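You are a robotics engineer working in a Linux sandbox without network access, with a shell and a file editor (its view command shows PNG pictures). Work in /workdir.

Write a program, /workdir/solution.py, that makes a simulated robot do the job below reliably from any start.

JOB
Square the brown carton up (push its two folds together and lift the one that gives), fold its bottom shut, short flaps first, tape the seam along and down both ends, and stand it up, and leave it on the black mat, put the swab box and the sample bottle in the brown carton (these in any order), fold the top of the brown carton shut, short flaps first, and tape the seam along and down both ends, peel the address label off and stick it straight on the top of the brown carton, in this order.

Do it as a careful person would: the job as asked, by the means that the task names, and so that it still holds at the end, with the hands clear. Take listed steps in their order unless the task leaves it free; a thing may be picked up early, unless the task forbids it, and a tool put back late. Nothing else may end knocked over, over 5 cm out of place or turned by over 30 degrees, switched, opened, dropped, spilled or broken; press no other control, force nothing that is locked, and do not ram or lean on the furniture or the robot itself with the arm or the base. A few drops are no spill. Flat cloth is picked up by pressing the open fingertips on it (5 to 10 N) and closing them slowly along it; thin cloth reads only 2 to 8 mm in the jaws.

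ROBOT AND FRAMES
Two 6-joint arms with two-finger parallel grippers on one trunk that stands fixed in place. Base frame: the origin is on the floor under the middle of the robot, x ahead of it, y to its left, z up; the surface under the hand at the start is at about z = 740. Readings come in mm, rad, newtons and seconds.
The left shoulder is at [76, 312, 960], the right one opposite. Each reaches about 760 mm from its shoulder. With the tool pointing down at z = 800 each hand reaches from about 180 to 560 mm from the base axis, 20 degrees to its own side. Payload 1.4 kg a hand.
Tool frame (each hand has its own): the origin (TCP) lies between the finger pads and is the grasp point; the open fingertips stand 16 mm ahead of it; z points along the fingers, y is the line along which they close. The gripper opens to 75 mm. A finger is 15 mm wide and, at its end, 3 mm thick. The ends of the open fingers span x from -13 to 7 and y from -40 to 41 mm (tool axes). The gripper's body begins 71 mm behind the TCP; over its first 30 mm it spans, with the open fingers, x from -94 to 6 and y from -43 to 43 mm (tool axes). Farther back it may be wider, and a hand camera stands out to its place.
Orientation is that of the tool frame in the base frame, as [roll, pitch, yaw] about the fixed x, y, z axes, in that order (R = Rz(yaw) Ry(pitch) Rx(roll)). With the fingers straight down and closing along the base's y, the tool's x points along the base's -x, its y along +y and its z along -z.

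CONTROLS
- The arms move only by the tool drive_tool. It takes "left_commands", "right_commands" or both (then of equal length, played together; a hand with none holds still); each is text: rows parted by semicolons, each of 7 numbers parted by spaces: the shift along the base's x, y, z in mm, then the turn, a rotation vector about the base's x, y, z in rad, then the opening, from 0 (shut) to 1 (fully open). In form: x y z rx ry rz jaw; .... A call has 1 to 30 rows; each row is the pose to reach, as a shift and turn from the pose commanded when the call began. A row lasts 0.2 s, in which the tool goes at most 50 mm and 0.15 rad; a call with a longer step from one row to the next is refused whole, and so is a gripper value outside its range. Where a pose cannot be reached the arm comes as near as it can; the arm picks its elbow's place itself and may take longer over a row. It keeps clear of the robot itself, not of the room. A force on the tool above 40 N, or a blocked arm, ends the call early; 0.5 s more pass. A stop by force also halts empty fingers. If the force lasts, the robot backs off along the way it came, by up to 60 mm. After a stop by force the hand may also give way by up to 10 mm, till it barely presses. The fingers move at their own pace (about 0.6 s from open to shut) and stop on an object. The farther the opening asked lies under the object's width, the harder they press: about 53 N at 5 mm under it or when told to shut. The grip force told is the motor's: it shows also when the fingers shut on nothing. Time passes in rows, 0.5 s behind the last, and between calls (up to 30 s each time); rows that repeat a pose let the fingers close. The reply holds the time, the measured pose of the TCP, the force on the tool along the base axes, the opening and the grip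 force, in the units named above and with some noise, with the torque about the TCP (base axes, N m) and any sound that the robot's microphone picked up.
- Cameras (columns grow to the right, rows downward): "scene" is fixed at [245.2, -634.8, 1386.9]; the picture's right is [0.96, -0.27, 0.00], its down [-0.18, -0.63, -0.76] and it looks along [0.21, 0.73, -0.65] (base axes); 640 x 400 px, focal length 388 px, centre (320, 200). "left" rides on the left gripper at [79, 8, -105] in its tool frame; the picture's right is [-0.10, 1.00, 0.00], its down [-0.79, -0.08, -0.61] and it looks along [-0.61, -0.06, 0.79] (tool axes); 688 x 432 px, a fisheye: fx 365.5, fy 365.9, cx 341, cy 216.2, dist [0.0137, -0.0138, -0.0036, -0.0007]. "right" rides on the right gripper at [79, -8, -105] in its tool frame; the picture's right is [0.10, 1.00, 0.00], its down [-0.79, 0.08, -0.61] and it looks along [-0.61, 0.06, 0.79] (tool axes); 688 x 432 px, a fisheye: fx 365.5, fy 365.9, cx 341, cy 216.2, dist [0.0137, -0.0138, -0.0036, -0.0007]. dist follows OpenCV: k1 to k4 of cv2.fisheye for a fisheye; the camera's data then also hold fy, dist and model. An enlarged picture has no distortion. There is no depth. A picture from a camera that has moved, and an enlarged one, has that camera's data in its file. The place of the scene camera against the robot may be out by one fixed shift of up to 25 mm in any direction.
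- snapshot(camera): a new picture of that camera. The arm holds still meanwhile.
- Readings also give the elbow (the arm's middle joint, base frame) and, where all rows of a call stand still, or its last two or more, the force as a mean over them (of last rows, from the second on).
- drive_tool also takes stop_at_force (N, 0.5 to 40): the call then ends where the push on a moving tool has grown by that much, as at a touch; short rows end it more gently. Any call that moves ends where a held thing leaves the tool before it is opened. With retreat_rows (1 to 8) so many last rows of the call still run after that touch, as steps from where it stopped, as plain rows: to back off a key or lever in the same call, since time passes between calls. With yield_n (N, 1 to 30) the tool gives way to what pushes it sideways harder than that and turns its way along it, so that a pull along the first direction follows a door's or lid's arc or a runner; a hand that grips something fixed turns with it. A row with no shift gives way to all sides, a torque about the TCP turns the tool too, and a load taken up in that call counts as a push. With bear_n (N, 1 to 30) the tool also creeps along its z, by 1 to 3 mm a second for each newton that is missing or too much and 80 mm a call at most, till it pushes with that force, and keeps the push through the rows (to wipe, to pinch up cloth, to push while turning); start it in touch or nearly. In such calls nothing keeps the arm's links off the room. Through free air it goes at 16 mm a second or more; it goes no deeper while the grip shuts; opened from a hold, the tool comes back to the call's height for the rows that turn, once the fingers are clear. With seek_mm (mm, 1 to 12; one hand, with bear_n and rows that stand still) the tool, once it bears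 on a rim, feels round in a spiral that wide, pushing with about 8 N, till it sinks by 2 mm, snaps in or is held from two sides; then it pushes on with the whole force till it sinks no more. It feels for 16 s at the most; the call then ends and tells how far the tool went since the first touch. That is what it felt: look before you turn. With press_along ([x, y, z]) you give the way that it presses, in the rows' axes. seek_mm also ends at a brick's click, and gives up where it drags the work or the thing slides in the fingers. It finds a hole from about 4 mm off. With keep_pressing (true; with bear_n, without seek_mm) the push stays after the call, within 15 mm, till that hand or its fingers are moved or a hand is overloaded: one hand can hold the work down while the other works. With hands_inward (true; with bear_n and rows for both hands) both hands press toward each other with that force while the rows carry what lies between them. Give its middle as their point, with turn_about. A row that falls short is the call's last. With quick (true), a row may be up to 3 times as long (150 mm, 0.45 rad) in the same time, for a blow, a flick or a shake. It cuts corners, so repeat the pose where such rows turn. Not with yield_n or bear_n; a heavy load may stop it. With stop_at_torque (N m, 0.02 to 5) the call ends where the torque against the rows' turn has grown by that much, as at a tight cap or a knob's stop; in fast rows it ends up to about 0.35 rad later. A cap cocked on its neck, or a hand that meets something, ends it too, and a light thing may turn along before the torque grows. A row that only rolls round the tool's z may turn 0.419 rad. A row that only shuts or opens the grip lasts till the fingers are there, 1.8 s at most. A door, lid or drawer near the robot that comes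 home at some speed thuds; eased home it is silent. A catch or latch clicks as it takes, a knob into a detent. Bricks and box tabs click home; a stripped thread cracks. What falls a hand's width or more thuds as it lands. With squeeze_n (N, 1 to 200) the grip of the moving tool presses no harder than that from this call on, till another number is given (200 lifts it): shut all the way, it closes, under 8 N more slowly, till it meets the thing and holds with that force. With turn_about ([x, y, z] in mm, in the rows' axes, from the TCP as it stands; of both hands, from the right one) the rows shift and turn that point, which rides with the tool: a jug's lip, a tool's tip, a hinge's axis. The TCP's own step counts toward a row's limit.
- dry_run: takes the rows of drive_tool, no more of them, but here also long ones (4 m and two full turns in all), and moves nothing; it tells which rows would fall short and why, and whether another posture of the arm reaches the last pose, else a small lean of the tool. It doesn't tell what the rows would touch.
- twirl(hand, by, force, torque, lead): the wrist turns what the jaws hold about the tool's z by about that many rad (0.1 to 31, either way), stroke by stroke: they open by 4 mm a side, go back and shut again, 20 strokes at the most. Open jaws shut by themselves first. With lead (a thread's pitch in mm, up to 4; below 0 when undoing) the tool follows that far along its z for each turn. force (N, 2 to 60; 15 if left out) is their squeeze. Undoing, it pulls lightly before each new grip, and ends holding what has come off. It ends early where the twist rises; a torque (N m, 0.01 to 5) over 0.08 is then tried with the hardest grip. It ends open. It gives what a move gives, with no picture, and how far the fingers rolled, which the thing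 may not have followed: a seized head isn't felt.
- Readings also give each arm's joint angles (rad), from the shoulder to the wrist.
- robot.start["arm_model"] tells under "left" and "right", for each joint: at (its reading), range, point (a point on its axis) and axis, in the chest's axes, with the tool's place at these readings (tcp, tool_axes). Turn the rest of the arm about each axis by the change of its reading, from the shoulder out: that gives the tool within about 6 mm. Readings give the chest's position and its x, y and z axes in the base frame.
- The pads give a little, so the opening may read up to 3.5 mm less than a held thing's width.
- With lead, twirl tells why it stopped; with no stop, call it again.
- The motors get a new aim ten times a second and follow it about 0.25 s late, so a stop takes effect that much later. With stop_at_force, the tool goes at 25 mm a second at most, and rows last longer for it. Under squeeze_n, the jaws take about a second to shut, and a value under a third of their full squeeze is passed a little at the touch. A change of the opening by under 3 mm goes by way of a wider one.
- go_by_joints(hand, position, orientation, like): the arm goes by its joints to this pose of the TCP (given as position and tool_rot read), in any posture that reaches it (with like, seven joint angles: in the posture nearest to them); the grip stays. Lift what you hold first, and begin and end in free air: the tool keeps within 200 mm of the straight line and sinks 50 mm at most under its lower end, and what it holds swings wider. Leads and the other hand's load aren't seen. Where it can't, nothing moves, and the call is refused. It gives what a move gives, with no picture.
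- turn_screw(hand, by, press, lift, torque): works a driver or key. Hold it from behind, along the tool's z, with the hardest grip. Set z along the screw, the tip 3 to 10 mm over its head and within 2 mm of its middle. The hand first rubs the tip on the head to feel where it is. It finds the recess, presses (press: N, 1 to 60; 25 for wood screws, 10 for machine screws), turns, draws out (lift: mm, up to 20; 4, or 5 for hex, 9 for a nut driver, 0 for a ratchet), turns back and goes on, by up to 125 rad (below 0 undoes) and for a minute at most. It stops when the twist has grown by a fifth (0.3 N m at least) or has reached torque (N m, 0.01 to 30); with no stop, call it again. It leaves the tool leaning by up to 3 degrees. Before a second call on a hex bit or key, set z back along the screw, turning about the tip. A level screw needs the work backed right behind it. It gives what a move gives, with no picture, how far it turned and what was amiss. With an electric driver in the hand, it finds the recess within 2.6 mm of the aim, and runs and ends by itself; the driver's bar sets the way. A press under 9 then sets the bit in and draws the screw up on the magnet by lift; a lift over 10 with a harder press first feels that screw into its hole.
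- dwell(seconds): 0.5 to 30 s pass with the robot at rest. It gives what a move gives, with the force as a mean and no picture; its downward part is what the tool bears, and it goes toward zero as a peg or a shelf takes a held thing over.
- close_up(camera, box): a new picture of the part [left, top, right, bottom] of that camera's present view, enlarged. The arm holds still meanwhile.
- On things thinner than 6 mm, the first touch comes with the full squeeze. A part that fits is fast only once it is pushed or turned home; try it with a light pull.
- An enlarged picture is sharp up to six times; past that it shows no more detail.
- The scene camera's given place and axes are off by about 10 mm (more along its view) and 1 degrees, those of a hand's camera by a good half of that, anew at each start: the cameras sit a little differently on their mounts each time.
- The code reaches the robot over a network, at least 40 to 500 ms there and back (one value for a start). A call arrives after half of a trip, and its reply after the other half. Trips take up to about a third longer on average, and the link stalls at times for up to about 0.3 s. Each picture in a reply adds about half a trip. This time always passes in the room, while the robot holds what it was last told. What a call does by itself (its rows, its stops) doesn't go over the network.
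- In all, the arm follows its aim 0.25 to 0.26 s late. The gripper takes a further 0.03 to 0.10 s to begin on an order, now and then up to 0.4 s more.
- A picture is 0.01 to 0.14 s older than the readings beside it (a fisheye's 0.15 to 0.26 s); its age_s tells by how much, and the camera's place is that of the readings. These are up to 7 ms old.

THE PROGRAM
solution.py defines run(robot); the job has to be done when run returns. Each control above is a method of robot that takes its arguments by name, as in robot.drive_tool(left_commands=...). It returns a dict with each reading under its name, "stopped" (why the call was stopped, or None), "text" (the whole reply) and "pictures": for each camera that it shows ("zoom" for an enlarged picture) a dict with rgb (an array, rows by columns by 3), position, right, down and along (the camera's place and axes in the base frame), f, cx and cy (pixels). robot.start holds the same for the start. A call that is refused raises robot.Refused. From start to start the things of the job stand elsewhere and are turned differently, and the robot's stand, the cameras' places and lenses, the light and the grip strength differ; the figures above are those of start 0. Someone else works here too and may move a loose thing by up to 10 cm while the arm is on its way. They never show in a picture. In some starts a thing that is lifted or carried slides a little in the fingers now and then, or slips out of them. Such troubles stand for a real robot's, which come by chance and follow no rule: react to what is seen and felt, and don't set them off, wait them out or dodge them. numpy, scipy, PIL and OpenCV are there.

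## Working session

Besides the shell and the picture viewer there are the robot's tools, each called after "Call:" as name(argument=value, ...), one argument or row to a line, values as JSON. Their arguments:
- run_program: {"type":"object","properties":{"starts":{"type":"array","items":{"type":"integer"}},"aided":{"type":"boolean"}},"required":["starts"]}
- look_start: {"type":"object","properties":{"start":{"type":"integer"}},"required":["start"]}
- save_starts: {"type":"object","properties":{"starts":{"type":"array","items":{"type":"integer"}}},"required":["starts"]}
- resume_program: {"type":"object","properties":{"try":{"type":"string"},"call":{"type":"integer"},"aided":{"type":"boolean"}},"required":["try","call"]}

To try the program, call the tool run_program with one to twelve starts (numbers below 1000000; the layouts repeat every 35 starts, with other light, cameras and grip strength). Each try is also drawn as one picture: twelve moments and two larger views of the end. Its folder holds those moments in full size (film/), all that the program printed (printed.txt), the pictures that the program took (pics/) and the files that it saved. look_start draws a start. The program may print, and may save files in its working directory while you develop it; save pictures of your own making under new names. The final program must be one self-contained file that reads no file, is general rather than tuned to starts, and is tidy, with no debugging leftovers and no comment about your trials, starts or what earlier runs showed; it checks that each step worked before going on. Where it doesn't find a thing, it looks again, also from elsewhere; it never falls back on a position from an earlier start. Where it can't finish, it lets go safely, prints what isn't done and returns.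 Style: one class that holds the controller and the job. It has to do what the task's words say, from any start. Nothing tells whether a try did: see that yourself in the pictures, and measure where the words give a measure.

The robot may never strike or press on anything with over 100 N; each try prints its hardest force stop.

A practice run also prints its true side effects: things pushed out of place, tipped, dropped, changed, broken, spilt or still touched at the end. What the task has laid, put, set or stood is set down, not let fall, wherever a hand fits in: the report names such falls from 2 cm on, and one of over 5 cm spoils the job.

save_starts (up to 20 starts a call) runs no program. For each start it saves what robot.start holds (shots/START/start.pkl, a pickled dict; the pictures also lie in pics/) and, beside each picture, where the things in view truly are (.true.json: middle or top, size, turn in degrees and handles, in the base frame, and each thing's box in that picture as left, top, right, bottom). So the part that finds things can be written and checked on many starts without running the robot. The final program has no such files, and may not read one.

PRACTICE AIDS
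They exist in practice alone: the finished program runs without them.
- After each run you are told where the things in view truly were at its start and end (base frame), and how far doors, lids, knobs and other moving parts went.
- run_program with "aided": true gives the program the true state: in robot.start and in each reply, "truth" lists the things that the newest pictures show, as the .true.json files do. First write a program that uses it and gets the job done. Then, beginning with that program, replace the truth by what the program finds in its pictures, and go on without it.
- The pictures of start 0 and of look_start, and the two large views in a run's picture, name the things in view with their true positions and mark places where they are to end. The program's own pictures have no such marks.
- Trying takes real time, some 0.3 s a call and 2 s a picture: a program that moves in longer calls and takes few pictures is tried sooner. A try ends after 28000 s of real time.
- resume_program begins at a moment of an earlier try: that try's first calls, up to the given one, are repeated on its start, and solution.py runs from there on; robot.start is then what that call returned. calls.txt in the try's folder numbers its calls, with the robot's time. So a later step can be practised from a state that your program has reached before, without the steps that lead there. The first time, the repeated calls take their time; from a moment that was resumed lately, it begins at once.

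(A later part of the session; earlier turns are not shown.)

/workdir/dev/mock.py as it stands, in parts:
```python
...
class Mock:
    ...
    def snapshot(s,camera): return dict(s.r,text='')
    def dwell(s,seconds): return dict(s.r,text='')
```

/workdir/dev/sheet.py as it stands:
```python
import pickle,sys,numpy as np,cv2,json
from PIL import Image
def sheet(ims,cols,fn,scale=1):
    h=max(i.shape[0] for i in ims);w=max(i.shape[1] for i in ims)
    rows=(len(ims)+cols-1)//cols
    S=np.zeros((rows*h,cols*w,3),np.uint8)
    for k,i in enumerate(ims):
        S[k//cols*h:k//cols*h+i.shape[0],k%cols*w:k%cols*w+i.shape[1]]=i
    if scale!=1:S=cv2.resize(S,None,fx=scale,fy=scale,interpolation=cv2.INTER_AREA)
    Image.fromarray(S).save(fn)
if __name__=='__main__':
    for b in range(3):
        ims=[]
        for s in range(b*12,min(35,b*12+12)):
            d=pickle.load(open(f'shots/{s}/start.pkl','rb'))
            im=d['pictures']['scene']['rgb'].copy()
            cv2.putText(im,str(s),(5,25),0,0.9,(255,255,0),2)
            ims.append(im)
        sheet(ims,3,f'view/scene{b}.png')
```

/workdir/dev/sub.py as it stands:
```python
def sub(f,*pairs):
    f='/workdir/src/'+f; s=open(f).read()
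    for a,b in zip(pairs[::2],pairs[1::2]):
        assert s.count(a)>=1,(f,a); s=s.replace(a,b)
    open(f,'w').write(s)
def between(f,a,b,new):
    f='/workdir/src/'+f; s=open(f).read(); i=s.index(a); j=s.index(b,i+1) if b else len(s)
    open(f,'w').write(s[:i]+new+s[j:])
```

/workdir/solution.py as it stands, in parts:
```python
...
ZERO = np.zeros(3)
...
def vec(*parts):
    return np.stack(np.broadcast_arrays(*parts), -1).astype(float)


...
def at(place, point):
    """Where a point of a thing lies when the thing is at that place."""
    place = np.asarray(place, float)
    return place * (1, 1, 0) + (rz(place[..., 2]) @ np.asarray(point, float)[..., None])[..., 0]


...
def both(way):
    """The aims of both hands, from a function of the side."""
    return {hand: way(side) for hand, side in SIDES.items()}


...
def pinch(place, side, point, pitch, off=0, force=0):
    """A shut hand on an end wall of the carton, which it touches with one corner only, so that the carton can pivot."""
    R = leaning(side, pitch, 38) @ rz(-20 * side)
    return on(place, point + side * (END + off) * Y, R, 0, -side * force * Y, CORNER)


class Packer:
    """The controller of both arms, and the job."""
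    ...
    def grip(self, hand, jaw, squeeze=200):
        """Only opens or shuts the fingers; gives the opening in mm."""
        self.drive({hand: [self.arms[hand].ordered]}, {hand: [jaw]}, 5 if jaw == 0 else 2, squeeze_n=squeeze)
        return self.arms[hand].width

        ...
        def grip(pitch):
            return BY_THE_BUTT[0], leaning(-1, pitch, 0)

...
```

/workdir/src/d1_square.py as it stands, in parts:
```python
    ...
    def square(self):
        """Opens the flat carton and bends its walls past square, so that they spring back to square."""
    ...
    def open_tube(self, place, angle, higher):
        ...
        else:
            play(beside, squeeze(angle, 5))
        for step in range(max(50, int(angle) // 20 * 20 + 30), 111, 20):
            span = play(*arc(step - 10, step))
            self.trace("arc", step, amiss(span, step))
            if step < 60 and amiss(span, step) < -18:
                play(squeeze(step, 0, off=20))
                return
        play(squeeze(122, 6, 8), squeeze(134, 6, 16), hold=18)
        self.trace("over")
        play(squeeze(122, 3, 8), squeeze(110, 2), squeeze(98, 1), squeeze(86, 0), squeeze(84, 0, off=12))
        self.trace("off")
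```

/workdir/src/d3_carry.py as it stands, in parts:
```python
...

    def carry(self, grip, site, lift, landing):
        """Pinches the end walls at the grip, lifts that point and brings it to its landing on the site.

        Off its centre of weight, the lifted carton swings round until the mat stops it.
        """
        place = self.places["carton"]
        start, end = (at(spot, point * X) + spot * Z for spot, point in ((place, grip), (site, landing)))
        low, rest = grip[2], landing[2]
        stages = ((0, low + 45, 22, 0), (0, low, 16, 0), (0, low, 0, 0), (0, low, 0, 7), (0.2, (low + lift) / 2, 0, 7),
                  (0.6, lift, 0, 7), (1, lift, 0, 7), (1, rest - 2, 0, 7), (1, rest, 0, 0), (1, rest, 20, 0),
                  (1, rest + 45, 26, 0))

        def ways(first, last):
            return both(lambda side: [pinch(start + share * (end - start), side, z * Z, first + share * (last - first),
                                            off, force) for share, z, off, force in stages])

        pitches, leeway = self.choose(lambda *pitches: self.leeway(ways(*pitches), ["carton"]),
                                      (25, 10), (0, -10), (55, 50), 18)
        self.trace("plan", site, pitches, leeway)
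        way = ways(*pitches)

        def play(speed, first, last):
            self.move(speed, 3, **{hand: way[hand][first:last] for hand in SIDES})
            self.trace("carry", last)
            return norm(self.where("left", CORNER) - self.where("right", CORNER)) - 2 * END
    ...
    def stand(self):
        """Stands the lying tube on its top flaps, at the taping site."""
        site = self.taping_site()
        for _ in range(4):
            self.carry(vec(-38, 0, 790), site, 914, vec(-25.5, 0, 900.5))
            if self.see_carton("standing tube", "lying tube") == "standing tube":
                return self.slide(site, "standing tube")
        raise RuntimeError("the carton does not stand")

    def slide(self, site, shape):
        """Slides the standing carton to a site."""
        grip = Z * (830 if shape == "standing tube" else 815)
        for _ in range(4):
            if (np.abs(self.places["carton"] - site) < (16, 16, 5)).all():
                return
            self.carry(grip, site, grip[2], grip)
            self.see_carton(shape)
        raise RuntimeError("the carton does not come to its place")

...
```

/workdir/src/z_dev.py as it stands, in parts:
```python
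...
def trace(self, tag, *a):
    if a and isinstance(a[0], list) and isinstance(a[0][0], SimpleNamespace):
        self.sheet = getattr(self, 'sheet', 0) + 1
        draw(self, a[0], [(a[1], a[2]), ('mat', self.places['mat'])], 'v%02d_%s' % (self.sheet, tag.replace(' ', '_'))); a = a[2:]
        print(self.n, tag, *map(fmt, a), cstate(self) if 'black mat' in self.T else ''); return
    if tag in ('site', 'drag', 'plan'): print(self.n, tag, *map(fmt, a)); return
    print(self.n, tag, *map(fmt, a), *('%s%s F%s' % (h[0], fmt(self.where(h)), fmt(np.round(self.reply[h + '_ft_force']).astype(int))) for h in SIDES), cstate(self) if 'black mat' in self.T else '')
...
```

```bash
cd /workdir; cat dev/mont.py | head -20; python3 - <<'EOF'
import cv2,glob,numpy as np
a=sorted(glob.glob('/workdir/runs/061_start3/film/*'))[8:12]; b=sorted(glob.glob('/workdir/runs/060_start3/film/*'))[7:11]
print(a,b)
ims=[cv2.resize(cv2.imread(f),(640,400))[40:340,150:500] for f in a+b]
cv2.imwrite('/workdir/view/a.png',np.vstack([np.hstack(ims[:4]),np.hstack(ims[4:])]))
EOF
diff <(head -73 runs/060_start3/calls.txt) <(head -73 runs/061_start3/calls.txt) | head
```

```text
import sys,numpy as np,cv2
sys.path.insert(0,'/workdir/dev')
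from sheet import sheet
from PIL import Image
# usage: mont.py out cols scale files...
out,cols,scale=sys.argv[1],int(sys.argv[2]),float(sys.argv[3])
ims=[]
for f in sys.argv[4:]:
    im=np.array(Image.open(f).convert('RGB'))
    cv2.putText(im,f.split('/')[-1][:-4],(5,20),0,0.6,(255,255,0),2)
    ims.append(im)
sheet(ims,cols,'/workdir/view/'+out+'.png',scale)
['/workdir/runs/061_start3/film/08_124s.png', '/workdir/runs/061_start3/film/09_140s.png', '/workdir/runs/061_start3/film/10_158s.png', '/workdir/runs/061_start3/film/11_168s.png'] ['/workdir/runs/060_start3/film/07_119s.png', '/workdir/runs/060_start3/film/08_134s.png', '/workdir/runs/060_start3/film/09_152s.png', '/workdir/runs/060_start3/film/10_179s.png']
5,73c5,73
< 5 8.0 s snapshot
< 6 12.2 s drive_tool
< 7 12.4 s snapshot
< 8 15.5 s drive_tool
< 9 15.8 s snapshot
< 10 20.2 s drive_tool
< 11 23.0 s drive_tool
< 12 23.2 s snapshot
< 13 27.1 s drive_tool
```

View /workdir/view/a.png

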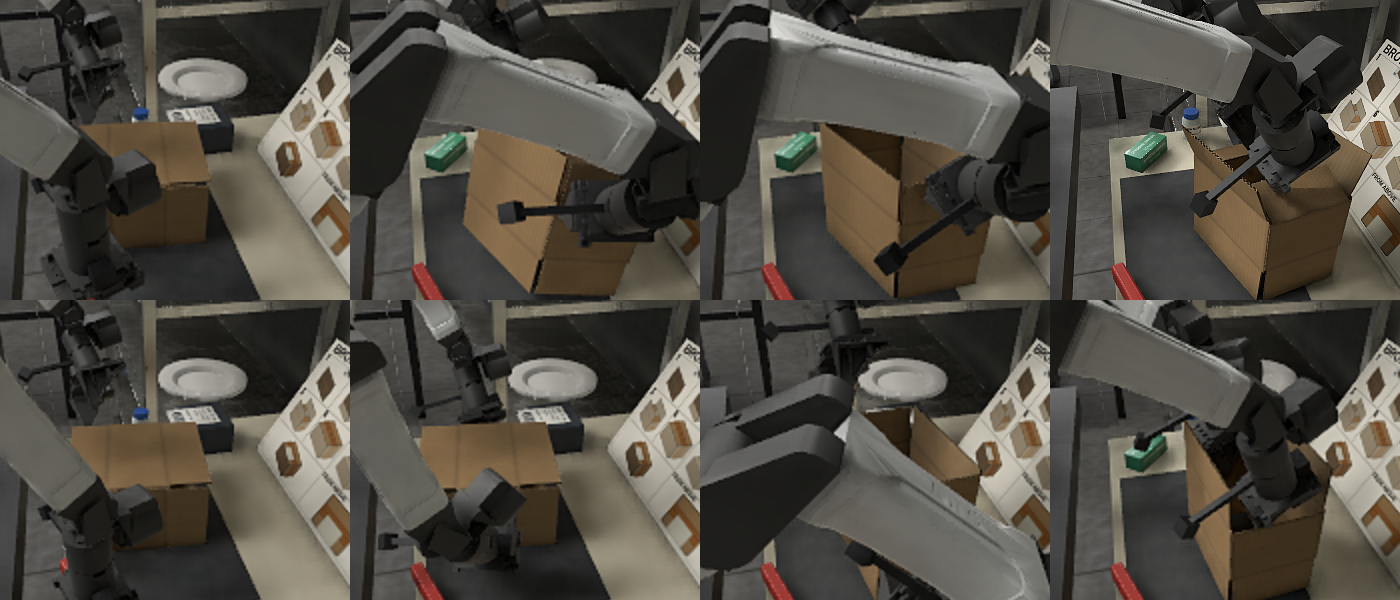

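```bash
cd /workdir; cat > /tmp/h2.py <<'EOF'
def run(robot):
    sys.stdout = open('log.txt', 'w', buffering=1)
    for k in range(3):
        r=robot.snapshot(camera='scene')
        print(r['time'],[(t['name'][13:],t.get('now'),t.get('yaw')) for t in r['truth'] if 'wall' in t['name'] or t['name']=='brown carton'])
        robot.dwell(seconds=20)
EOF
./build /tmp/h2.py; grep -n "" runs/060_start3/calls.txt | sed -n 36,50p; grep -n "" runs/061_start3/calls.txt | sed -n 36,50p
```

```text
1765 solution.py
36:36 67.7 s drive_tool
37:37 69.2 s drive_tool
38:38 72.2 s drive_tool
39:39 76.3 s drive_tool
40:40 78.5 s drive_tool
41:41 81.0 s drive_tool
42:42 83.6 s drive_tool
43:43 86.1 s drive_tool
44:44 92.0 s drive_tool
45:45 96.8 s drive_tool
46:46 99.0 s drive_tool
47:47 99.2 s snapshot
48:48 101.5 s drive_tool
49:49 101.7 s snapshot
50:50 105.4 s drive_tool
36:36 66.5 s drive_tool
37:37 68.0 s drive_tool
38:38 70.9 s drive_tool
39:39 75.0 s drive_tool
40:40 77.1 s drive_tool
41:41 79.6 s drive_tool
42:42 82.2 s drive_tool
43:43 84.6 s drive_tool
44:44 90.6 s drive_tool
45:45 95.2 s drive_tool
46:46 97.4 s drive_tool
47:47 97.5 s snapshot
48:48 99.7 s drive_tool
49:49 100.0 s snapshot
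50:50 103.7 s drive_tool
```

Call:
resume_program(
  try="060_start3",
  call=49,
  aided=true,
)

```text
start 3: the program crashed; ended at 101 s after 1 calls; force stops 0; side effects: none; picture: runs/062_start3/film.png
truly, at the start (base frame, mm): brown carton middle [380.0, 70.0, 744.0], turned -90.0 degrees; black mat top [385.0, 0.0, 742.0], turned -90.0 degrees; swab box middle [307.0, 259.0, 760.0], turned 50.0 degrees; brown carton inside top [335.0, 70.0, 815.0], turned -90.0 degrees; sample bottle middle [425.0, 329.0, 777.0], turned 29.0 degrees; address label middle [540.0, 275.0, 815.0], turned -90.0 degrees; brown carton back bottom flap middle [294.0, -70.0, 753.0], turned to 0.0 degrees (shut 90.0, open 0.0); brown carton front bottom flap middle [294.0, 70.0, 744.0], turned to 0.0 degrees (shut 90.0, open 0.0); brown carton right bottom flap middle [298.0, -100.0, 746.0], turned to -0.0 degrees (shut 90.0, open 0.0); brown carton left bottom flap middle [298.0, 100.0, 750.0], turned to 0.0 degrees (shut 90.0, open 0.0); brown carton back wall middle [380.0, -70.0, 753.0], turned to 178.0 degrees (shut 90.0, open 0.0); brown carton right wall middle [380.0, -100.0, 746.0], turned to 2.0 degrees (shut 90.0, open 0.0); brown carton left wall middle [380.0, 100.0, 750.0], turned to 2.0 degrees (shut 90.0, open 0.0); brown carton back top flap middle [466.0, -70.0, 753.0], turned to 0.0 degrees (shut 90.0, open 0.0); brown carton left top flap middle [462.0, 100.0, 750.0], turned to 0.0 degrees (shut 90.0, open 0.0); brown carton right top flap middle [462.0, -100.0, 746.0], turned to -0.0 degrees (shut 90.0, open 0.0)
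truly, at the end (base frame, mm): brown carton middle [372.0, 58.0, 744.0], turned -98.0 degrees; black mat top [385.0, 0.0, 742.0], turned -90.0 degrees; swab box middle [307.0, 259.0, 760.0], turned 50.0 degrees; brown carton inside top [328.0, 64.0, 815.0], turned -98.0 degrees; sample bottle middle [425.0, 329.0, 777.0], turned 29.0 degrees; address label middle [540.0, 275.0, 815.0], turned -90.0 degrees; brown carton left bottom flap middle [304.0, 169.0, 816.0], turned to 1.4 degrees (shut 90.0, open 0.0); brown carton back bottom flap middle [287.0, 70.0, 887.0], turned to 0.0 degrees (shut 90.0, open 0.0); brown carton back wall middle [372.0, 58.0, 887.0], turned to 90.2 degrees (shut 90.0, open 0.0); brown carton left wall middle [386.0, 159.0, 816.0], turned to 89.8 degrees (shut 90.0, open 0.0); brown carton right bottom flap middle [276.0, -32.0, 815.0], turned to 0.0 degrees (shut 90.0, open 0.0); brown carton right wall middle [358.0, -43.0, 816.0], turned to 89.8 degrees (shut 90.0, open 0.0); brown carton back top flap middle [458.0, 46.0, 887.0], turned to 0.0 degrees (shut 90.0, open 0.0); brown carton left top flap middle [468.0, 147.0, 816.0], turned to 0.0 degrees (shut 90.0, open 0.0); brown carton front bottom flap middle [287.0, 70.0, 744.0], turned to 0.4 degrees (shut 90.0, open 0.0); brown carton right top flap middle [440.0, -54.0, 815.0], turned to 0.5 degrees (shut 90.0, open 0.0)
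truly, parts that move: brown carton back bottom flap turns from 90 (shut) to 0 (open) degrees: 0 at the start, 0 to 0 on the way, 0 at the end; brown carton front bottom flap turns from 90 (shut) to 0 (open) degrees: 0 at the start, 0 to 0.4 on the way, 0.4 at the end; brown carton right bottom flap turns from 90 (shut) to 0 (open) degrees: -0 at the start, -0 to -0 on the way, 0 at the end; brown carton left bottom flap turns from 90 (shut) to 0 (open) degrees: 0 at the start, 0 to 2.5 on the way, 1.4 at the end; brown carton back wall turns from 90 (shut) to 0 (open) degrees: 178 at the start, 45 to 178 on the way, 90.2 at the end; brown carton right wall turns from 90 (shut) to 0 (open) degrees: 2 at the start, 2 to 135 on the way, 89.8 at the end; brown carton left wall turns from 90 (shut) to 0 (open) degrees: 2 at the start, 2 to 135 on the way, 89.8 at the end; brown carton back top flap turns from 90 (shut) to 0 (open) degrees: 0 at the start, 0 to 0 on the way, 0 at the end
Traceback (most recent call last):
  File "solution.py", line 1764, in run
    print(r['time'],[(t['name'][13:],t.get('now'),t.get('yaw')) for t in r['truth'] if 'wall' in t['name'] or t['name']=='brown carton'])
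          ~^^^^^^^^
KeyError: 'time'
```

```bash
cd /workdir; ./logs
```

```text
== 062_start3
```

```bash
cd /workdir; cat > /tmp/h2.py <<'EOF'
def run(robot):
    sys.stdout = open('log.txt', 'w', buffering=1)
    r=robot.start
    for k in range(3):
        print([(t['name'][13:],t.get('now'),t.get('yaw')) for t in r.get('truth') or [] if 'wall' in t['name'] or t['name']=='brown carton'])
        if k: robot.dwell(seconds=20)
        r=robot.snapshot(camera='scene')
EOF
./build /tmp/h2.py
```

```text
1766 solution.py
```

Call:
resume_program(
  try="060_start3",
  call=73,
  aided=true,
)

```text
start 3: the program ran to its end; ended at 193 s after 5 calls; force stops 0; side effects: none; picture: runs/063_start3/film.png
truly, at the start (base frame, mm): brown carton middle [380.0, 70.0, 744.0], turned -90.0 degrees; black mat top [385.0, 0.0, 742.0], turned -90.0 degrees; swab box middle [307.0, 259.0, 760.0], turned 50.0 degrees; brown carton inside top [335.0, 70.0, 815.0], turned -90.0 degrees; sample bottle middle [425.0, 329.0, 777.0], turned 29.0 degrees; address label middle [540.0, 275.0, 815.0], turned -90.0 degrees; brown carton back bottom flap middle [294.0, -70.0, 753.0], turned to 0.0 degrees (shut 90.0, open 0.0); brown carton front bottom flap middle [294.0, 70.0, 744.0], turned to 0.0 degrees (shut 90.0, open 0.0); brown carton right bottom flap middle [298.0, -100.0, 746.0], turned to -0.0 degrees (shut 90.0, open 0.0); brown carton left bottom flap middle [298.0, 100.0, 750.0], turned to 0.0 degrees (shut 90.0, open 0.0); brown carton back wall middle [380.0, -70.0, 753.0], turned to 178.0 degrees (shut 90.0, open 0.0); brown carton right wall middle [380.0, -100.0, 746.0], turned to 2.0 degrees (shut 90.0, open 0.0); brown carton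 left wall middle [380.0, 100.0, 750.0], turned to 2.0 degrees (shut 90.0, open 0.0); brown carton back top flap middle [466.0, -70.0, 753.0], turned to 0.0 degrees (shut 90.0, open 0.0); brown carton left top flap middle [462.0, 100.0, 750.0], turned to 0.0 degrees (shut 90.0, open 0.0); brown carton right top flap middle [462.0, -100.0, 746.0], turned to -0.0 degrees (shut 90.0, open 0.0)
truly, at the end (base frame, mm): brown carton middle [382.0, -81.0, 863.0], turned -65.0 degrees; black mat top [385.0, 0.0, 742.0], turned -90.0 degrees; swab box middle [307.0, 259.0, 760.0], turned 50.0 degrees; sample bottle middle [425.0, 329.0, 777.0], turned 29.0 degrees; address label middle [540.0, 275.0, 815.0], turned -90.0 degrees; brown carton left bottom flap middle [412.0, 13.0, 946.0], turned to 1.3 degrees (shut 90.0, open 0.0); brown carton right bottom flap middle [496.0, -172.0, 946.0], turned to 0.0 degrees (shut 90.0, open 0.0); brown carton right wall middle [496.0, -172.0, 863.0], turned to 66.3 degrees (shut 90.0, open 0.0); brown carton left wall middle [412.0, 14.0, 863.0], turned to 66.3 degrees (shut 90.0, open 0.0); brown carton front bottom flap middle [383.0, -81.0, 950.0], turned to 0.4 degrees (shut 90.0, open 0.0); brown carton right top flap middle [496.0, -172.0, 781.0], turned to -0.5 degrees (shut 90.0, open 0.0); brown carton back bottom flap middle [526.0, -77.0, 950.0], turned to 0.0 degrees (shut 90.0, open 0.0); red tape gun middle [296.0, -229.0, 771.0], turned -70.0 degrees; brown carton back wall middle [526.0, -77.0, 863.0], turned to 113.7 degrees (shut 90.0, open 0.0); brown carton left top flap middle [412.0, 14.0, 781.0], turned to 0.0 degrees (shut 90.0, open 0.0); brown carton front top flap middle [383.0, -81.0, 777.0], turned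 to 0.8 degrees (shut 90.0, open 0.0)
truly, parts that move: brown carton back bottom flap turns from 90 (shut) to 0 (open) degrees: 0 at the start, 0 to 0 on the way, 0 at the end; brown carton front bottom flap turns from 90 (shut) to 0 (open) degrees: 0 at the start, 0 to 0.4 on the way, 0.4 at the end; brown carton right bottom flap turns from 90 (shut) to 0 (open) degrees: -0 at the start, -0 to -0 on the way, 0 at the end; brown carton left bottom flap turns from 90 (shut) to 0 (open) degrees: 0 at the start, 0 to 1.3 on the way, 1.3 at the end; brown carton back wall turns from 90 (shut) to 0 (open) degrees: 178 at the start, 113.7 to 178 on the way, 113.7 at the end; brown carton right wall turns from 90 (shut) to 0 (open) degrees: 2 at the start, 2 to 66.3 on the way, 66.3 at the end; brown carton left wall turns from 90 (shut) to 0 (open) degrees: 2 at the start, 2 to 66.3 on the way, 66.3 at the end; brown carton back top flap turns from 90 (shut) to 0 (open) degrees: 0 at the start, 0 to 0 on the way, 0 at the end
```

```bash
cd /workdir; ./logs
```

```text
== 063_start3
[('', None, -65.0), ('right wall', 66.3, None), ('left wall', 66.3, None), ('back wall', 113.7, None)]
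[('', None, -65.0), ('right wall', 66.3, None), ('left wall', 66.3, None), ('back wall', 113.7, None)]
[('', None, -65.0), ('right wall', 66.3, None), ('left wall', 66.3, None), ('back wall', 113.7, None)]
```

```bash
cd /workdir; cat >> src/z_dev.py <<'EOF'
_move = Packer.move
FINE = False
def _dmove(self, speed=30, hold=0, **ways):
    if not FINE: return _move(self, speed, hold, **ways)
    ways = {h: w if isinstance(w, list) else [w] for h, w in ways.items()}; heard = ''
    for k in range(max(map(len, ways.values()))):
        heard += _move(self, speed, hold, **{h: w[min(k, len(w) - 1)] for h, w in ways.items()}); self.trace('  fine')
    return heard
Packer.move = _dmove
EOF
./res 060_start3 4 4; sed -i 's/^FINE = False/FINE = True/' solution.py
```

```text
060_start3 call 62
1790 solution.py
```

Call:
resume_program(
  try="060_start3",
  call=62,
  aided=true,
)

```text
start 3: the program ran to its end; ended at 270 s after 65 calls; force stops 0; side effects: lab carton left bottom is still touched; lab carton right bottom is still touched; lab carton front bottom is still touched; picture: runs/064_start3/film.png
truly, at the start (base frame, mm): brown carton middle [380.0, 70.0, 744.0], turned -90.0 degrees; black mat top [385.0, 0.0, 742.0], turned -90.0 degrees; swab box middle [307.0, 259.0, 760.0], turned 50.0 degrees; brown carton inside top [335.0, 70.0, 815.0], turned -90.0 degrees; sample bottle middle [425.0, 329.0, 777.0], turned 29.0 degrees; address label middle [540.0, 275.0, 815.0], turned -90.0 degrees; brown carton back bottom flap middle [294.0, -70.0, 753.0], turned to 0.0 degrees (shut 90.0, open 0.0); brown carton front bottom flap middle [294.0, 70.0, 744.0], turned to 0.0 degrees (shut 90.0, open 0.0); brown carton right bottom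 flap middle [298.0, -100.0, 746.0], turned to -0.0 degrees (shut 90.0, open 0.0); brown carton left bottom flap middle [298.0, 100.0, 750.0], turned to 0.0 degrees (shut 90.0, open 0.0); brown carton back wall middle [380.0, -70.0, 753.0], turned to 178.0 degrees (shut 90.0, open 0.0); brown carton right wall middle [380.0, -100.0, 746.0], turned to 2.0 degrees (shut 90.0, open 0.0); brown carton left wall middle [380.0, 100.0, 750.0], turned to 2.0 degrees (shut 90.0, open 0.0); brown carton back top flap middle [466.0, -70.0, 753.0], turned to 0.0 degrees (shut 90.0, open 0.0); brown carton left top flap middle [462.0, 100.0, 750.0], turned to 0.0 degrees (shut 90.0, open 0.0); brown carton right top flap middle [462.0, -100.0, 746.0], turned to -0.0 degrees (shut 90.0, open 0.0)
truly, at the end (base frame, mm): brown carton middle [329.0, -123.0, 874.0], turned -38.0 degrees; black mat top [385.0, 0.0, 742.0], turned -90.0 degrees; swab box middle [307.0, 259.0, 760.0], turned 50.0 degrees; brown carton inside top [373.0, -61.0, 911.0], turned -38.0 degrees; sample bottle middle [425.0, 329.0, 777.0], turned 29.0 degrees; address label middle [540.0, 275.0, 815.0], turned -90.0 degrees; brown carton left bottom flap middle [320.0, -37.0, 945.0], turned to 4.8 degrees (shut 90.0, open 0.0); brown carton right bottom flap middle [477.0, -157.0, 962.0], turned to 3.4 degrees (shut 90.0, open 0.0); brown carton front bottom flap middle [328.0, -112.0, 959.0], turned to -1.0 degrees (shut 90.0, open 0.0); brown carton right wall middle [478.0, -170.0, 881.0], turned to 49.0 degrees (shut 90.0, open 0.0); brown carton back bottom flap middle [468.0, -81.0, 956.0], turned to -0.0 degrees (shut 90.0, open 0.0); brown carton left wall middle [320.0, -45.0, 863.0], turned to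 49.0 degrees (shut 90.0, open 0.0); brown carton back wall middle [469.0, -92.0, 871.0], turned to 131.0 degrees (shut 90.0, open 0.0); brown carton right top flap middle [479.0, -180.0, 799.0], turned to 0.5 degrees (shut 90.0, open 0.0); brown carton front top flap middle [330.0, -133.0, 788.0], turned to 0.7 degrees (shut 90.0, open 0.0); brown carton back top flap middle [469.0, -104.0, 785.0], turned to 0.7 degrees (shut 90.0, open 0.0)
truly, parts that move: brown carton back bottom flap turns from 90 (shut) to 0 (open) degrees: 0 at the start, 0 to 0 on the way, -0 at the end; brown carton front bottom flap turns from 90 (shut) to 0 (open) degrees: 0 at the start, -1 to 0.6 on the way, -1 at the end; brown carton right bottom flap turns from 90 (shut) to 0 (open) degrees: -0 at the start, -0 to 3.4 on the way, 3.4 at the end; brown carton left bottom flap turns from 90 (shut) to 0 (open) degrees: 0 at the start, 0 to 4.8 on the way, 4.8 at the end; brown carton back wall turns from 90 (shut) to 0 (open) degrees: 178 at the start, 90.2 to 178 on the way, 131 at the end; brown carton right wall turns from 90 (shut) to 0 (open) degrees: 2 at the start, 2 to 89.8 on the way, 49 at the end; brown carton left wall turns from 90 (shut) to 0 (open) degrees: 2 at the start, 2 to 89.8 on the way, 49 at the end; brown carton back top flap turns from 90 (shut) to 0 (open) degrees: 0 at the start, 0 to 0.7 on the way, 0.7 at the end
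```

```bash
cd /workdir; ./logs
```

```text
== 064_start3
78 see lying tube (440 -41 15) (78 111) (1.0 0.7) C=[438 -36 744] y-75 t0 LW=74
78 plan (458 -75 8) (25 10) 41
81   fine l(375 68 791) F(0 0 1) r(441 -165 792) F(0 0 1) C=[439 -36 744] y-75 t0 LW=74
82   fine l(381 52 792) F(-2 1 1) r(435 -150 791) F(3 -1 -1) C=[438 -28 744] y-76 t0 LW=75
83   fine l(381 50 793) F(-1 8 1) r(435 -149 792) F(0 -7 0) C=[439 -28 744] y-76 t0 LW=74
83 carry 4 l(381 50 793) F(-1 8 1) r(435 -149 792) F(0 -7 0) C=[439 -28 744] y-76 t0 LW=74
84   fine l(390 46 853) F(-2 7 -1) r(437 -155 852) F(2 -6 -2) C=[423 -40 792] y-77 t23 LW=74
85   fine l(409 26 926) F(-4 2 0) r(440 -159 921) F(0 -1 -2) C=[349 -70 863] y-59 t90 LW=62
86   fine l(427 14 924) F(-2 0 -1) r(448 -168 924) F(-3 0 -1) C=[346 -83 863] y-54 t90 LW=58
86 carry 7 l(427 14 924) F(-2 0 -1) r(448 -168 924) F(-3 0 -1) C=[346 -83 863] y-54 t90 LW=58
87   fine l(427 14 910) F(0 0 2) r(448 -168 910) F(1 -1 2) C=[346 -84 863] y-54 t90 LW=59
87 carry 8 l(427 14 910) F(0 0 2) r(448 -168 910) F(1 -1 2) C=[346 -84 863] y-54 t90 LW=59
88   fine l(424 26 901) F(-2 1 0) r(452 -181 900) F(0 0 0) C=[346 -91 863] y-57 t90 LW=66
89   fine l(422 46 899) F(2 -2 -1) r(456 -201 900) F(-1 0 -1) C=[346 -91 863] y-57 t90 LW=66
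90   fine l(421 53 944) F(0 0 -2) r(456 -206 944) F(1 -1 -1) C=[346 -91 863] y-57 t90 LW=66
90 carry None l(421 53 944) F(0 0 -2) r(456 -206 944) F(1 -1 -1) C=[346 -91 863] y-57 t90 LW=66
94 see standing tube (411 -59 33) (93 70) (0.9 0.7) C=[346 -91 863] y-57 t90 LW=66
94 plan (458 -75 8) (32 10) 18
98   fine l(348 46 832) F(0 1 1) r(481 -158 833) F(0 0 1) C=[346 -88 863] y-56 t90 LW=69
99   fine l(358 33 832) F(-1 2 1) r(472 -145 831) F(4 -1 0) C=[340 -80 863] y-56 t90 LW=72
100   fine l(360 29 835) F(-5 6 0) r(469 -143 834) F(1 -5 -1) C=[340 -79 864] y-56 t90 LW=72
100 carry 4 l(360 29 835) F(-5 6 0) r(469 -143 834) F(1 -5 -1) C=[340 -79 864] y-56 t90 LW=72
101   fine l(384 20 847) F(-1 2 0) r(464 -144 837) F(2 -2 -1) C=[366 -83 863] y-39 t90 LW=59
102   fine l(420 19 846) F(-3 2 0) r(468 -153 841) F(1 0 0) C=[368 -92 863] y-37 t90 LW=56
103   fine l(451 18 842) F(-3 0 1) r(474 -164 840) F(-3 0 0) C=[379 -91 863] y-45 t90 LW=58
103 carry 7 l(451 18 842) F(-3 0 1) r(474 -164 840) F(-3 0 0) C=[379 -91 863] y-45 t90 LW=58
104   fine l(452 18 840) F(0 0 1) r(473 -164 839) F(0 0 0) C=[379 -90 863] y-46 t90 LW=58
104 carry 8 l(452 18 840) F(0 0 1) r(473 -164 839) F(0 0 0) C=[379 -90 863] y-46 t90 LW=58
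105   fine l(449 29 830) F(2 0 0) r(477 -178 830) F(-2 0 0) C=[378 -99 863] y-48 t90 LW=66
106   fine l(447 50 828) F(2 0 -1) r(481 -198 832) F(-3 1 0) C=[378 -99 863] y-48 t90 LW=66
107   fine l(446 56 873) F(1 -1 -1) r(481 -202 873) F(0 1 -1) C=[378 -99 863] y-48 t90 LW=66
107 carry None l(446 56 873) F(1 -1 -1) r(481 -202 873) F(0 1 -1) C=[378 -99 863] y-48 t90 LW=66
111 see standing tube (447 -83 41) (105) (0.9 0.5) C=[378 -99 863] y-48 t90 LW=66
111 plan (458 -75 8) (55 11) -7
114   fine l(371 12 834) F(-1 0 1) r(530 -173 836) F(1 0 1) C=[378 -99 863] y-48 t90 LW=66
115   fine l(381 0.2 835) F(-1 2 1) r(519 -160 834) F(-3 1 0) C=[ 382 -108  863] y-48 t90 LW=70
116   fine l(382 -2.9 835) F(-5 7 1) r(516 -158 835) F(3 -4 0) C=[ 382 -109  864] y-48 t90 LW=70
116 carry 4 l(382 -2.9 835) F(-5 7 1) r(516 -158 835) F(3 -4 0) C=[ 382 -109  864] y-48 t90 LW=70
117   fine l(395 6 836) F(-2 3 -1) r(510 -163 834) F(6 -6 -1) C=[383 -99 864] y-55 t90 LW=71
118   fine l(426 12 844) F(-3 3 -1) r(488 -164 837) F(1 -3 -1) C=[395 -91 863] y-49 t90 LW=63
119   fine l(452 17 842) F(-2 1 0) r(474 -164 840) F(-3 -1 0) C=[394 -89 863] y-46 t90 LW=58
119 carry 7 l(452 17 842) F(-2 1 0) r(474 -164 840) F(-3 -1 0) C=[394 -89 863] y-46 t90 LW=58
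120   fine l(451 17 840) F(0 0 1) r(473 -164 839) F(-1 0 0) C=[394 -88 863] y-46 t90 LW=58
120 carry 8 l(451 17 840) F(0 0 1) r(473 -164 839) F(-1 0 0) C=[394 -88 863] y-46 t90 LW=58
121   fine l(448 30 831) F(1 0 -1) r(477 -178 830) F(0 0 0) C=[394 -94 863] y-49 t90 LW=66
122   fine l(447 49 830) F(2 -1 -1) r(481 -198 830) F(-3 1 0) C=[394 -94 863] y-49 t90 LW=66
123   fine l(446 57 874) F(1 -1 -1) r(482 -203 873) F(-1 1 -1) C=[394 -94 863] y-49 t90 LW=66
123 carry None l(446 57 874) F(1 -1 -1) r(482 -203 873) F(-1 1 -1) C=[394 -94 863] y-49 t90 LW=66
127 see standing tube (423 -103 55) (134) (0.9 0.6) C=[ 336 -124  874] y-38 t96 LB=4 LW=49 RB=3
127 plan (458 -75 8) (55 11) -71
  File "solution.py", line 1331, in carry
    self.bring(**{hand: way[hand][0] for hand in SIDES})
    ~~~~~~~~~~^^^^^^^^^^^^^^^^^^^^^^^^^^^^^^^^^^^^^^^^^^
  File "solution.py", line 694, in bring
    self.travel(hand, targets[hand])
    ~~~~~~~~~~~^^^^^^^^^^^^^^^^^^^^^
  File "solution.py", line 672, in travel
    raise RuntimeError("the %s hand cannot reach its next pose" % hand)
RuntimeError: the right hand cannot reach its next pose
calls 127 cpu 16 time 269.6
```

```bash
cd /workdir; head -18 runs/064_start3/log.txt | cut -c1-200
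```

```text
62 plan (458 -75 8) (19 10) 18
65   fine l(367 164 793) F(-1 0 1) r(332 -74 792) F(0 0 2) C=[380  56 744] y-98 t0 LW=88
66   fine l(363 150 791) F(3 1 -1) r(333 -60 791) F(-2 -2 1) C=[379  49 744] y-97 t0 LW=79
67   fine l(364 149 792) F(0 7 1) r(333 -58 792) F(-1 -6 -2) C=[380  50 744] y-97 t0 LW=79
67 carry 4 l(364 149 792) F(0 7 1) r(333 -58 792) F(-1 -6 -2) C=[380  50 744] y-97 t0 LW=79
68   fine l(376 125 853) F(0 6 -1) r(357 -83 852) F(0 -5 -2) C=[375  29 794] y-94 t25 LW=79
69   fine l(399 66 922) F(0 2 -1) r(403 -123 921) F(-3 -1 0) C=[381  -7 816] y-81 t28 LW=60
70   fine l(425 15 923) F(-2 2 0) r(449 -170 920) F(-3 -1 -1) C=[412 -56 817] y-74 t29 LW=59
70 carry 7 l(425 15 923) F(-2 2 0) r(449 -170 920) F(-3 -1 -1) C=[412 -56 817] y-74 t29 LW=59
71   fine l(426 15 908) F(-1 1 1) r(449 -171 905) F(0 -1 0) C=[428 -53 802] y-77 t22 LW=59
71 carry 8 l(426 15 908) F(-1 1 1) r(449 -171 905) F(0 -1 0) C=[428 -53 802] y-77 t22 LW=59
72   fine l(423 26 901) F(1 -1 0) r(453 -181 900) F(2 0 1) C=[438 -37 744] y-75 t0 LW=74
73   fine l(422 46 900) F(2 0 0) r(456 -201 899) F(-2 0 0) C=[438 -37 744] y-75 t0 LW=74
74   fine l(422 53 944) F(0 0 -2) r(457 -207 944) F(-1 0 0) C=[438 -37 744] y-75 t0 LW=74
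74 carry None l(422 53 944) F(0 0 -2) r(457 -207 944) F(-1 0 0) C=[438 -37 744] y-75 t0 LW=74
78 see lying tube (440 -41 15) (78 111) (1.0 0.7) C=[438 -36 744] y-75 t0 LW=74
78 plan (458 -75 8) (25 10) 41
81   fine l(375 68 791) F(0 0 1) r(441 -165 792) F(0 0 1) C=[439 -36 744] y-75 t0 LW=74
```

```bash
cd /workdir; cat > /tmp/e.py <<'EOF'
import sys; sys.path.insert(0,'/workdir/dev')
from sub import *
between('d3_carry.py','    def carry(','        pitches, leeway =','''    def carry(self, grip, site, lift, landing, skew=(ZERO, ZERO)):
        """Pinches the end walls at the grip, lifts that point and brings it to its landing on the site.

        Off its centre of weight, the lifted carton swings round until the mat stops it.  The skew
        staggers the two hands, at first and at last, so that they press an open tube toward square.
        """
        place = self.places["carton"]
        start, end = (at(spot, point * X) + spot * Z for spot, point in ((place, grip), (site, landing)))
        low, rest = grip[2], landing[2]
        stages = ((0, low + 45, 22, 0), (0, low, 16, 0), (0, low, 0, 0), (0, low, 0, 7), (0.3, (low + lift) / 2, 0, 7),
                  (0.8, lift, 0, 7), (1, lift, 0, 7), (1, rest - 2, 0, 7), (1, rest, 0, 0), (1, rest, 20, 0),
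                  (1, rest + 45, 26, 0))

        def ways(first, last):
            return both(lambda side: [
                pinch(start + share * (end - start), side, z * Z - side * (skew[0] + share * (skew[1] - skew[0])),
                      first + share * (last - first), off, force) for share, z, off, force in stages])

''')
sub('d3_carry.py','vec(-25.5, 0, 900.5))','vec(-25.5, 0, 900.5), (10 * Z, 10 * X))','self.carry(grip, site, grip[2], grip)','self.carry(grip, site, grip[2], grip, [10 * X * (shape == "standing tube")] * 2)')
sub('d1_square.py','hold=18)','hold=35)')
EOF
python3 /tmp/e.py; ./res 060_start3 4 4; sed -i 's/^FINE = False/FINE = True/' solution.py
```

```text
060_start3 call 62
1792 solution.py
```

Call:
resume_program(
  try="060_start3",
  call=62,
  aided=true,
)

```text
start 3: the program ran to its end; ended at 191 s after 32 calls; force stops 0; side effects: none; picture: runs/065_start3/film.png
truly, at the start (base frame, mm): brown carton middle [380.0, 70.0, 744.0], turned -90.0 degrees; black mat top [385.0, 0.0, 742.0], turned -90.0 degrees; swab box middle [307.0, 259.0, 760.0], turned 50.0 degrees; brown carton inside top [335.0, 70.0, 815.0], turned -90.0 degrees; sample bottle middle [425.0, 329.0, 777.0], turned 29.0 degrees; address label middle [540.0, 275.0, 815.0], turned -90.0 degrees; brown carton back bottom flap middle [294.0, -70.0, 753.0], turned to 0.0 degrees (shut 90.0, open 0.0); brown carton front bottom flap middle [294.0, 70.0, 744.0], turned to 0.0 degrees (shut 90.0, open 0.0); brown carton right bottom flap middle [298.0, -100.0, 746.0], turned to -0.0 degrees (shut 90.0, open 0.0); brown carton left bottom flap middle [298.0, 100.0, 750.0], turned to 0.0 degrees (shut 90.0, open 0.0); brown carton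 back wall middle [380.0, -70.0, 753.0], turned to 178.0 degrees (shut 90.0, open 0.0); brown carton right wall middle [380.0, -100.0, 746.0], turned to 2.0 degrees (shut 90.0, open 0.0); brown carton left wall middle [380.0, 100.0, 750.0], turned to 2.0 degrees (shut 90.0, open 0.0); brown carton back top flap middle [466.0, -70.0, 753.0], turned to 0.0 degrees (shut 90.0, open 0.0); brown carton left top flap middle [462.0, 100.0, 750.0], turned to 0.0 degrees (shut 90.0, open 0.0); brown carton right top flap middle [462.0, -100.0, 746.0], turned to -0.0 degrees (shut 90.0, open 0.0)
truly, at the end (base frame, mm): brown carton middle [384.0, -92.0, 863.0], turned -80.0 degrees; swab box middle [307.0, 259.0, 760.0], turned 50.0 degrees; brown carton inside top [454.0, -79.0, 908.0], turned -80.0 degrees; address label middle [540.0, 275.0, 815.0], turned -90.0 degrees; brown carton left bottom flap middle [435.0, 25.0, 946.0], turned to 1.3 degrees (shut 90.0, open 0.0); brown carton right bottom flap middle [472.0, -175.0, 946.0], turned to 0.0 degrees (shut 90.0, open 0.0); brown carton right wall middle [472.0, -175.0, 863.0], turned to 94.0 degrees (shut 90.0, open 0.0); brown carton left wall middle [435.0, 26.0, 863.0], turned to 94.0 degrees (shut 90.0, open 0.0); brown carton back bottom flap middle [523.0, -57.0, 950.0], turned to 0.0 degrees (shut 90.0, open 0.0); brown carton front bottom flap middle [384.0, -92.0, 950.0], turned to 0.4 degrees (shut 90.0, open 0.0); brown carton right top flap middle [471.0, -174.0, 781.0], turned to 0.5 degrees (shut 90.0, open 0.0); brown carton back wall middle [523.0, -57.0, 863.0], turned to 86.0 degrees (shut 90.0, open 0.0); brown carton left top flap middle [435.0, 26.0, 781.0], turned to 0.0 degrees (shut 90.0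, open 0.0); brown carton front top flap middle [384.0, -92.0, 777.0], turned to 1.0 degrees (shut 90.0, open 0.0); brown carton back top flap middle [523.0, -57.0, 777.0], turned to 0.0 degrees (shut 90.0, open 0.0); red tape gun middle [296.0, -229.0, 771.0], turned -70.0 degrees
truly, parts that move: brown carton back bottom flap turns from 90 (shut) to 0 (open) degrees: 0 at the start, 0 to 0 on the way, 0 at the end; brown carton front bottom flap turns from 90 (shut) to 0 (open) degrees: 0 at the start, 0 to 0.4 on the way, 0.4 at the end; brown carton right bottom flap turns from 90 (shut) to 0 (open) degrees: -0 at the start, -0 to -0 on the way, 0 at the end; brown carton left bottom flap turns from 90 (shut) to 0 (open) degrees: 0 at the start, 0 to 1.4 on the way, 1.3 at the end; brown carton back wall turns from 90 (shut) to 0 (open) degrees: 178 at the start, 62.1 to 178 on the way, 86 at the end; brown carton right wall turns from 90 (shut) to 0 (open) degrees: 2 at the start, 2 to 117.9 on the way, 94 at the end; brown carton left wall turns from 90 (shut) to 0 (open) degrees: 2 at the start, 2 to 117.9 on the way, 94 at the end; brown carton back top flap turns from 90 (shut) to 0 (open) degrees: 0 at the start, -0.1 to 0 on the way, 0 at the end
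```

```bash
cd /workdir; N=200 ./logs | head -20
```

```text
== 065_start3
62 plan (458 -75 8) (21 10) 18
65   fine l(367 165 783) F(0 2 1) r(332 -74 803) F(0 0 2) C=[380  56 744] y-98 t0 LW=88
66   fine l(364 151 779) F(2 2 -1) r(333 -61 801) F(-2 -2 1) C=[379  47 744] y-96 t0 LW=83
67   fine l(362 147 783) F(0 5 0) r(336 -54 806) F(-1 -5 -1) C=[376  30 747] y-96 t2 LW=107
67 carry 4 l(362 147 783) F(0 5 0) r(336 -54 806) F(-1 -5 -1) C=[376  30 747] y-96 t2 LW=107
68   fine l(376 109 847) F(1 5 -2) r(375 -91 864) F(-1 -4 0) C=[381  -7 800] y-91 t27 LW=112
69   fine l(404 41 920) F(0 2 0) r(435 -146 923) F(-2 -1 0) C=[378 -67 857] y-98 t56 LW=116
70   fine l(414 15 922) F(-3 2 0) r(459 -169 921) F(-2 0 0) C=[363 -95 863] y-100 t90 LW=116
70 carry 7 l(414 15 922) F(-3 2 0) r(459 -169 921) F(-2 0 0) C=[363 -95 863] y-100 t90 LW=116
71   fine l(416 14 910) F(-1 2 3) r(458 -167 911) F(2 -2 5) C=[364 -96 863] y-101 t90 LW=117
71 carry 8 l(416 14 910) F(-1 2 3) r(458 -167 911) F(2 -2 5) C=[364 -96 863] y-101 t90 LW=117
72   fine l(414 25 902) F(-1 1 0) r(462 -179 901) F(-2 0 0) C=[361 -85 863] y-96 t90 LW=103
73   fine l(412 45 900) F(2 -2 0) r(466 -199 900) F(-3 1 -1) C=[360 -80 863] y-93 t90 LW=96
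74   fine l(412 51 944) F(0 0 -1) r(467 -206 944) F(0 0 -1) C=[360 -80 863] y-93 t90 LW=96
74 carry None l(412 51 944) F(0 0 -1) r(467 -206 944) F(0 0 -1) C=[360 -80 863] y-93 t90 LW=96
78 see standing tube (433 -73 -4) (132 92) (1.0 0.8) C=[360 -80 863] y-93 t90 LW=96
78 plan (458 -75 8) (25 10) 24
81   fine l(437 48 833) F(0 0 1) r(439 -194 833) F(0 -1 1) C=[360 -80 863] y-93 t90 LW=96
82   fine l(435 32 831) F(-1 0 1) r(440 -179 831) F(0 0 0) C=[360 -72 863] y-93 t90 LW=93
```

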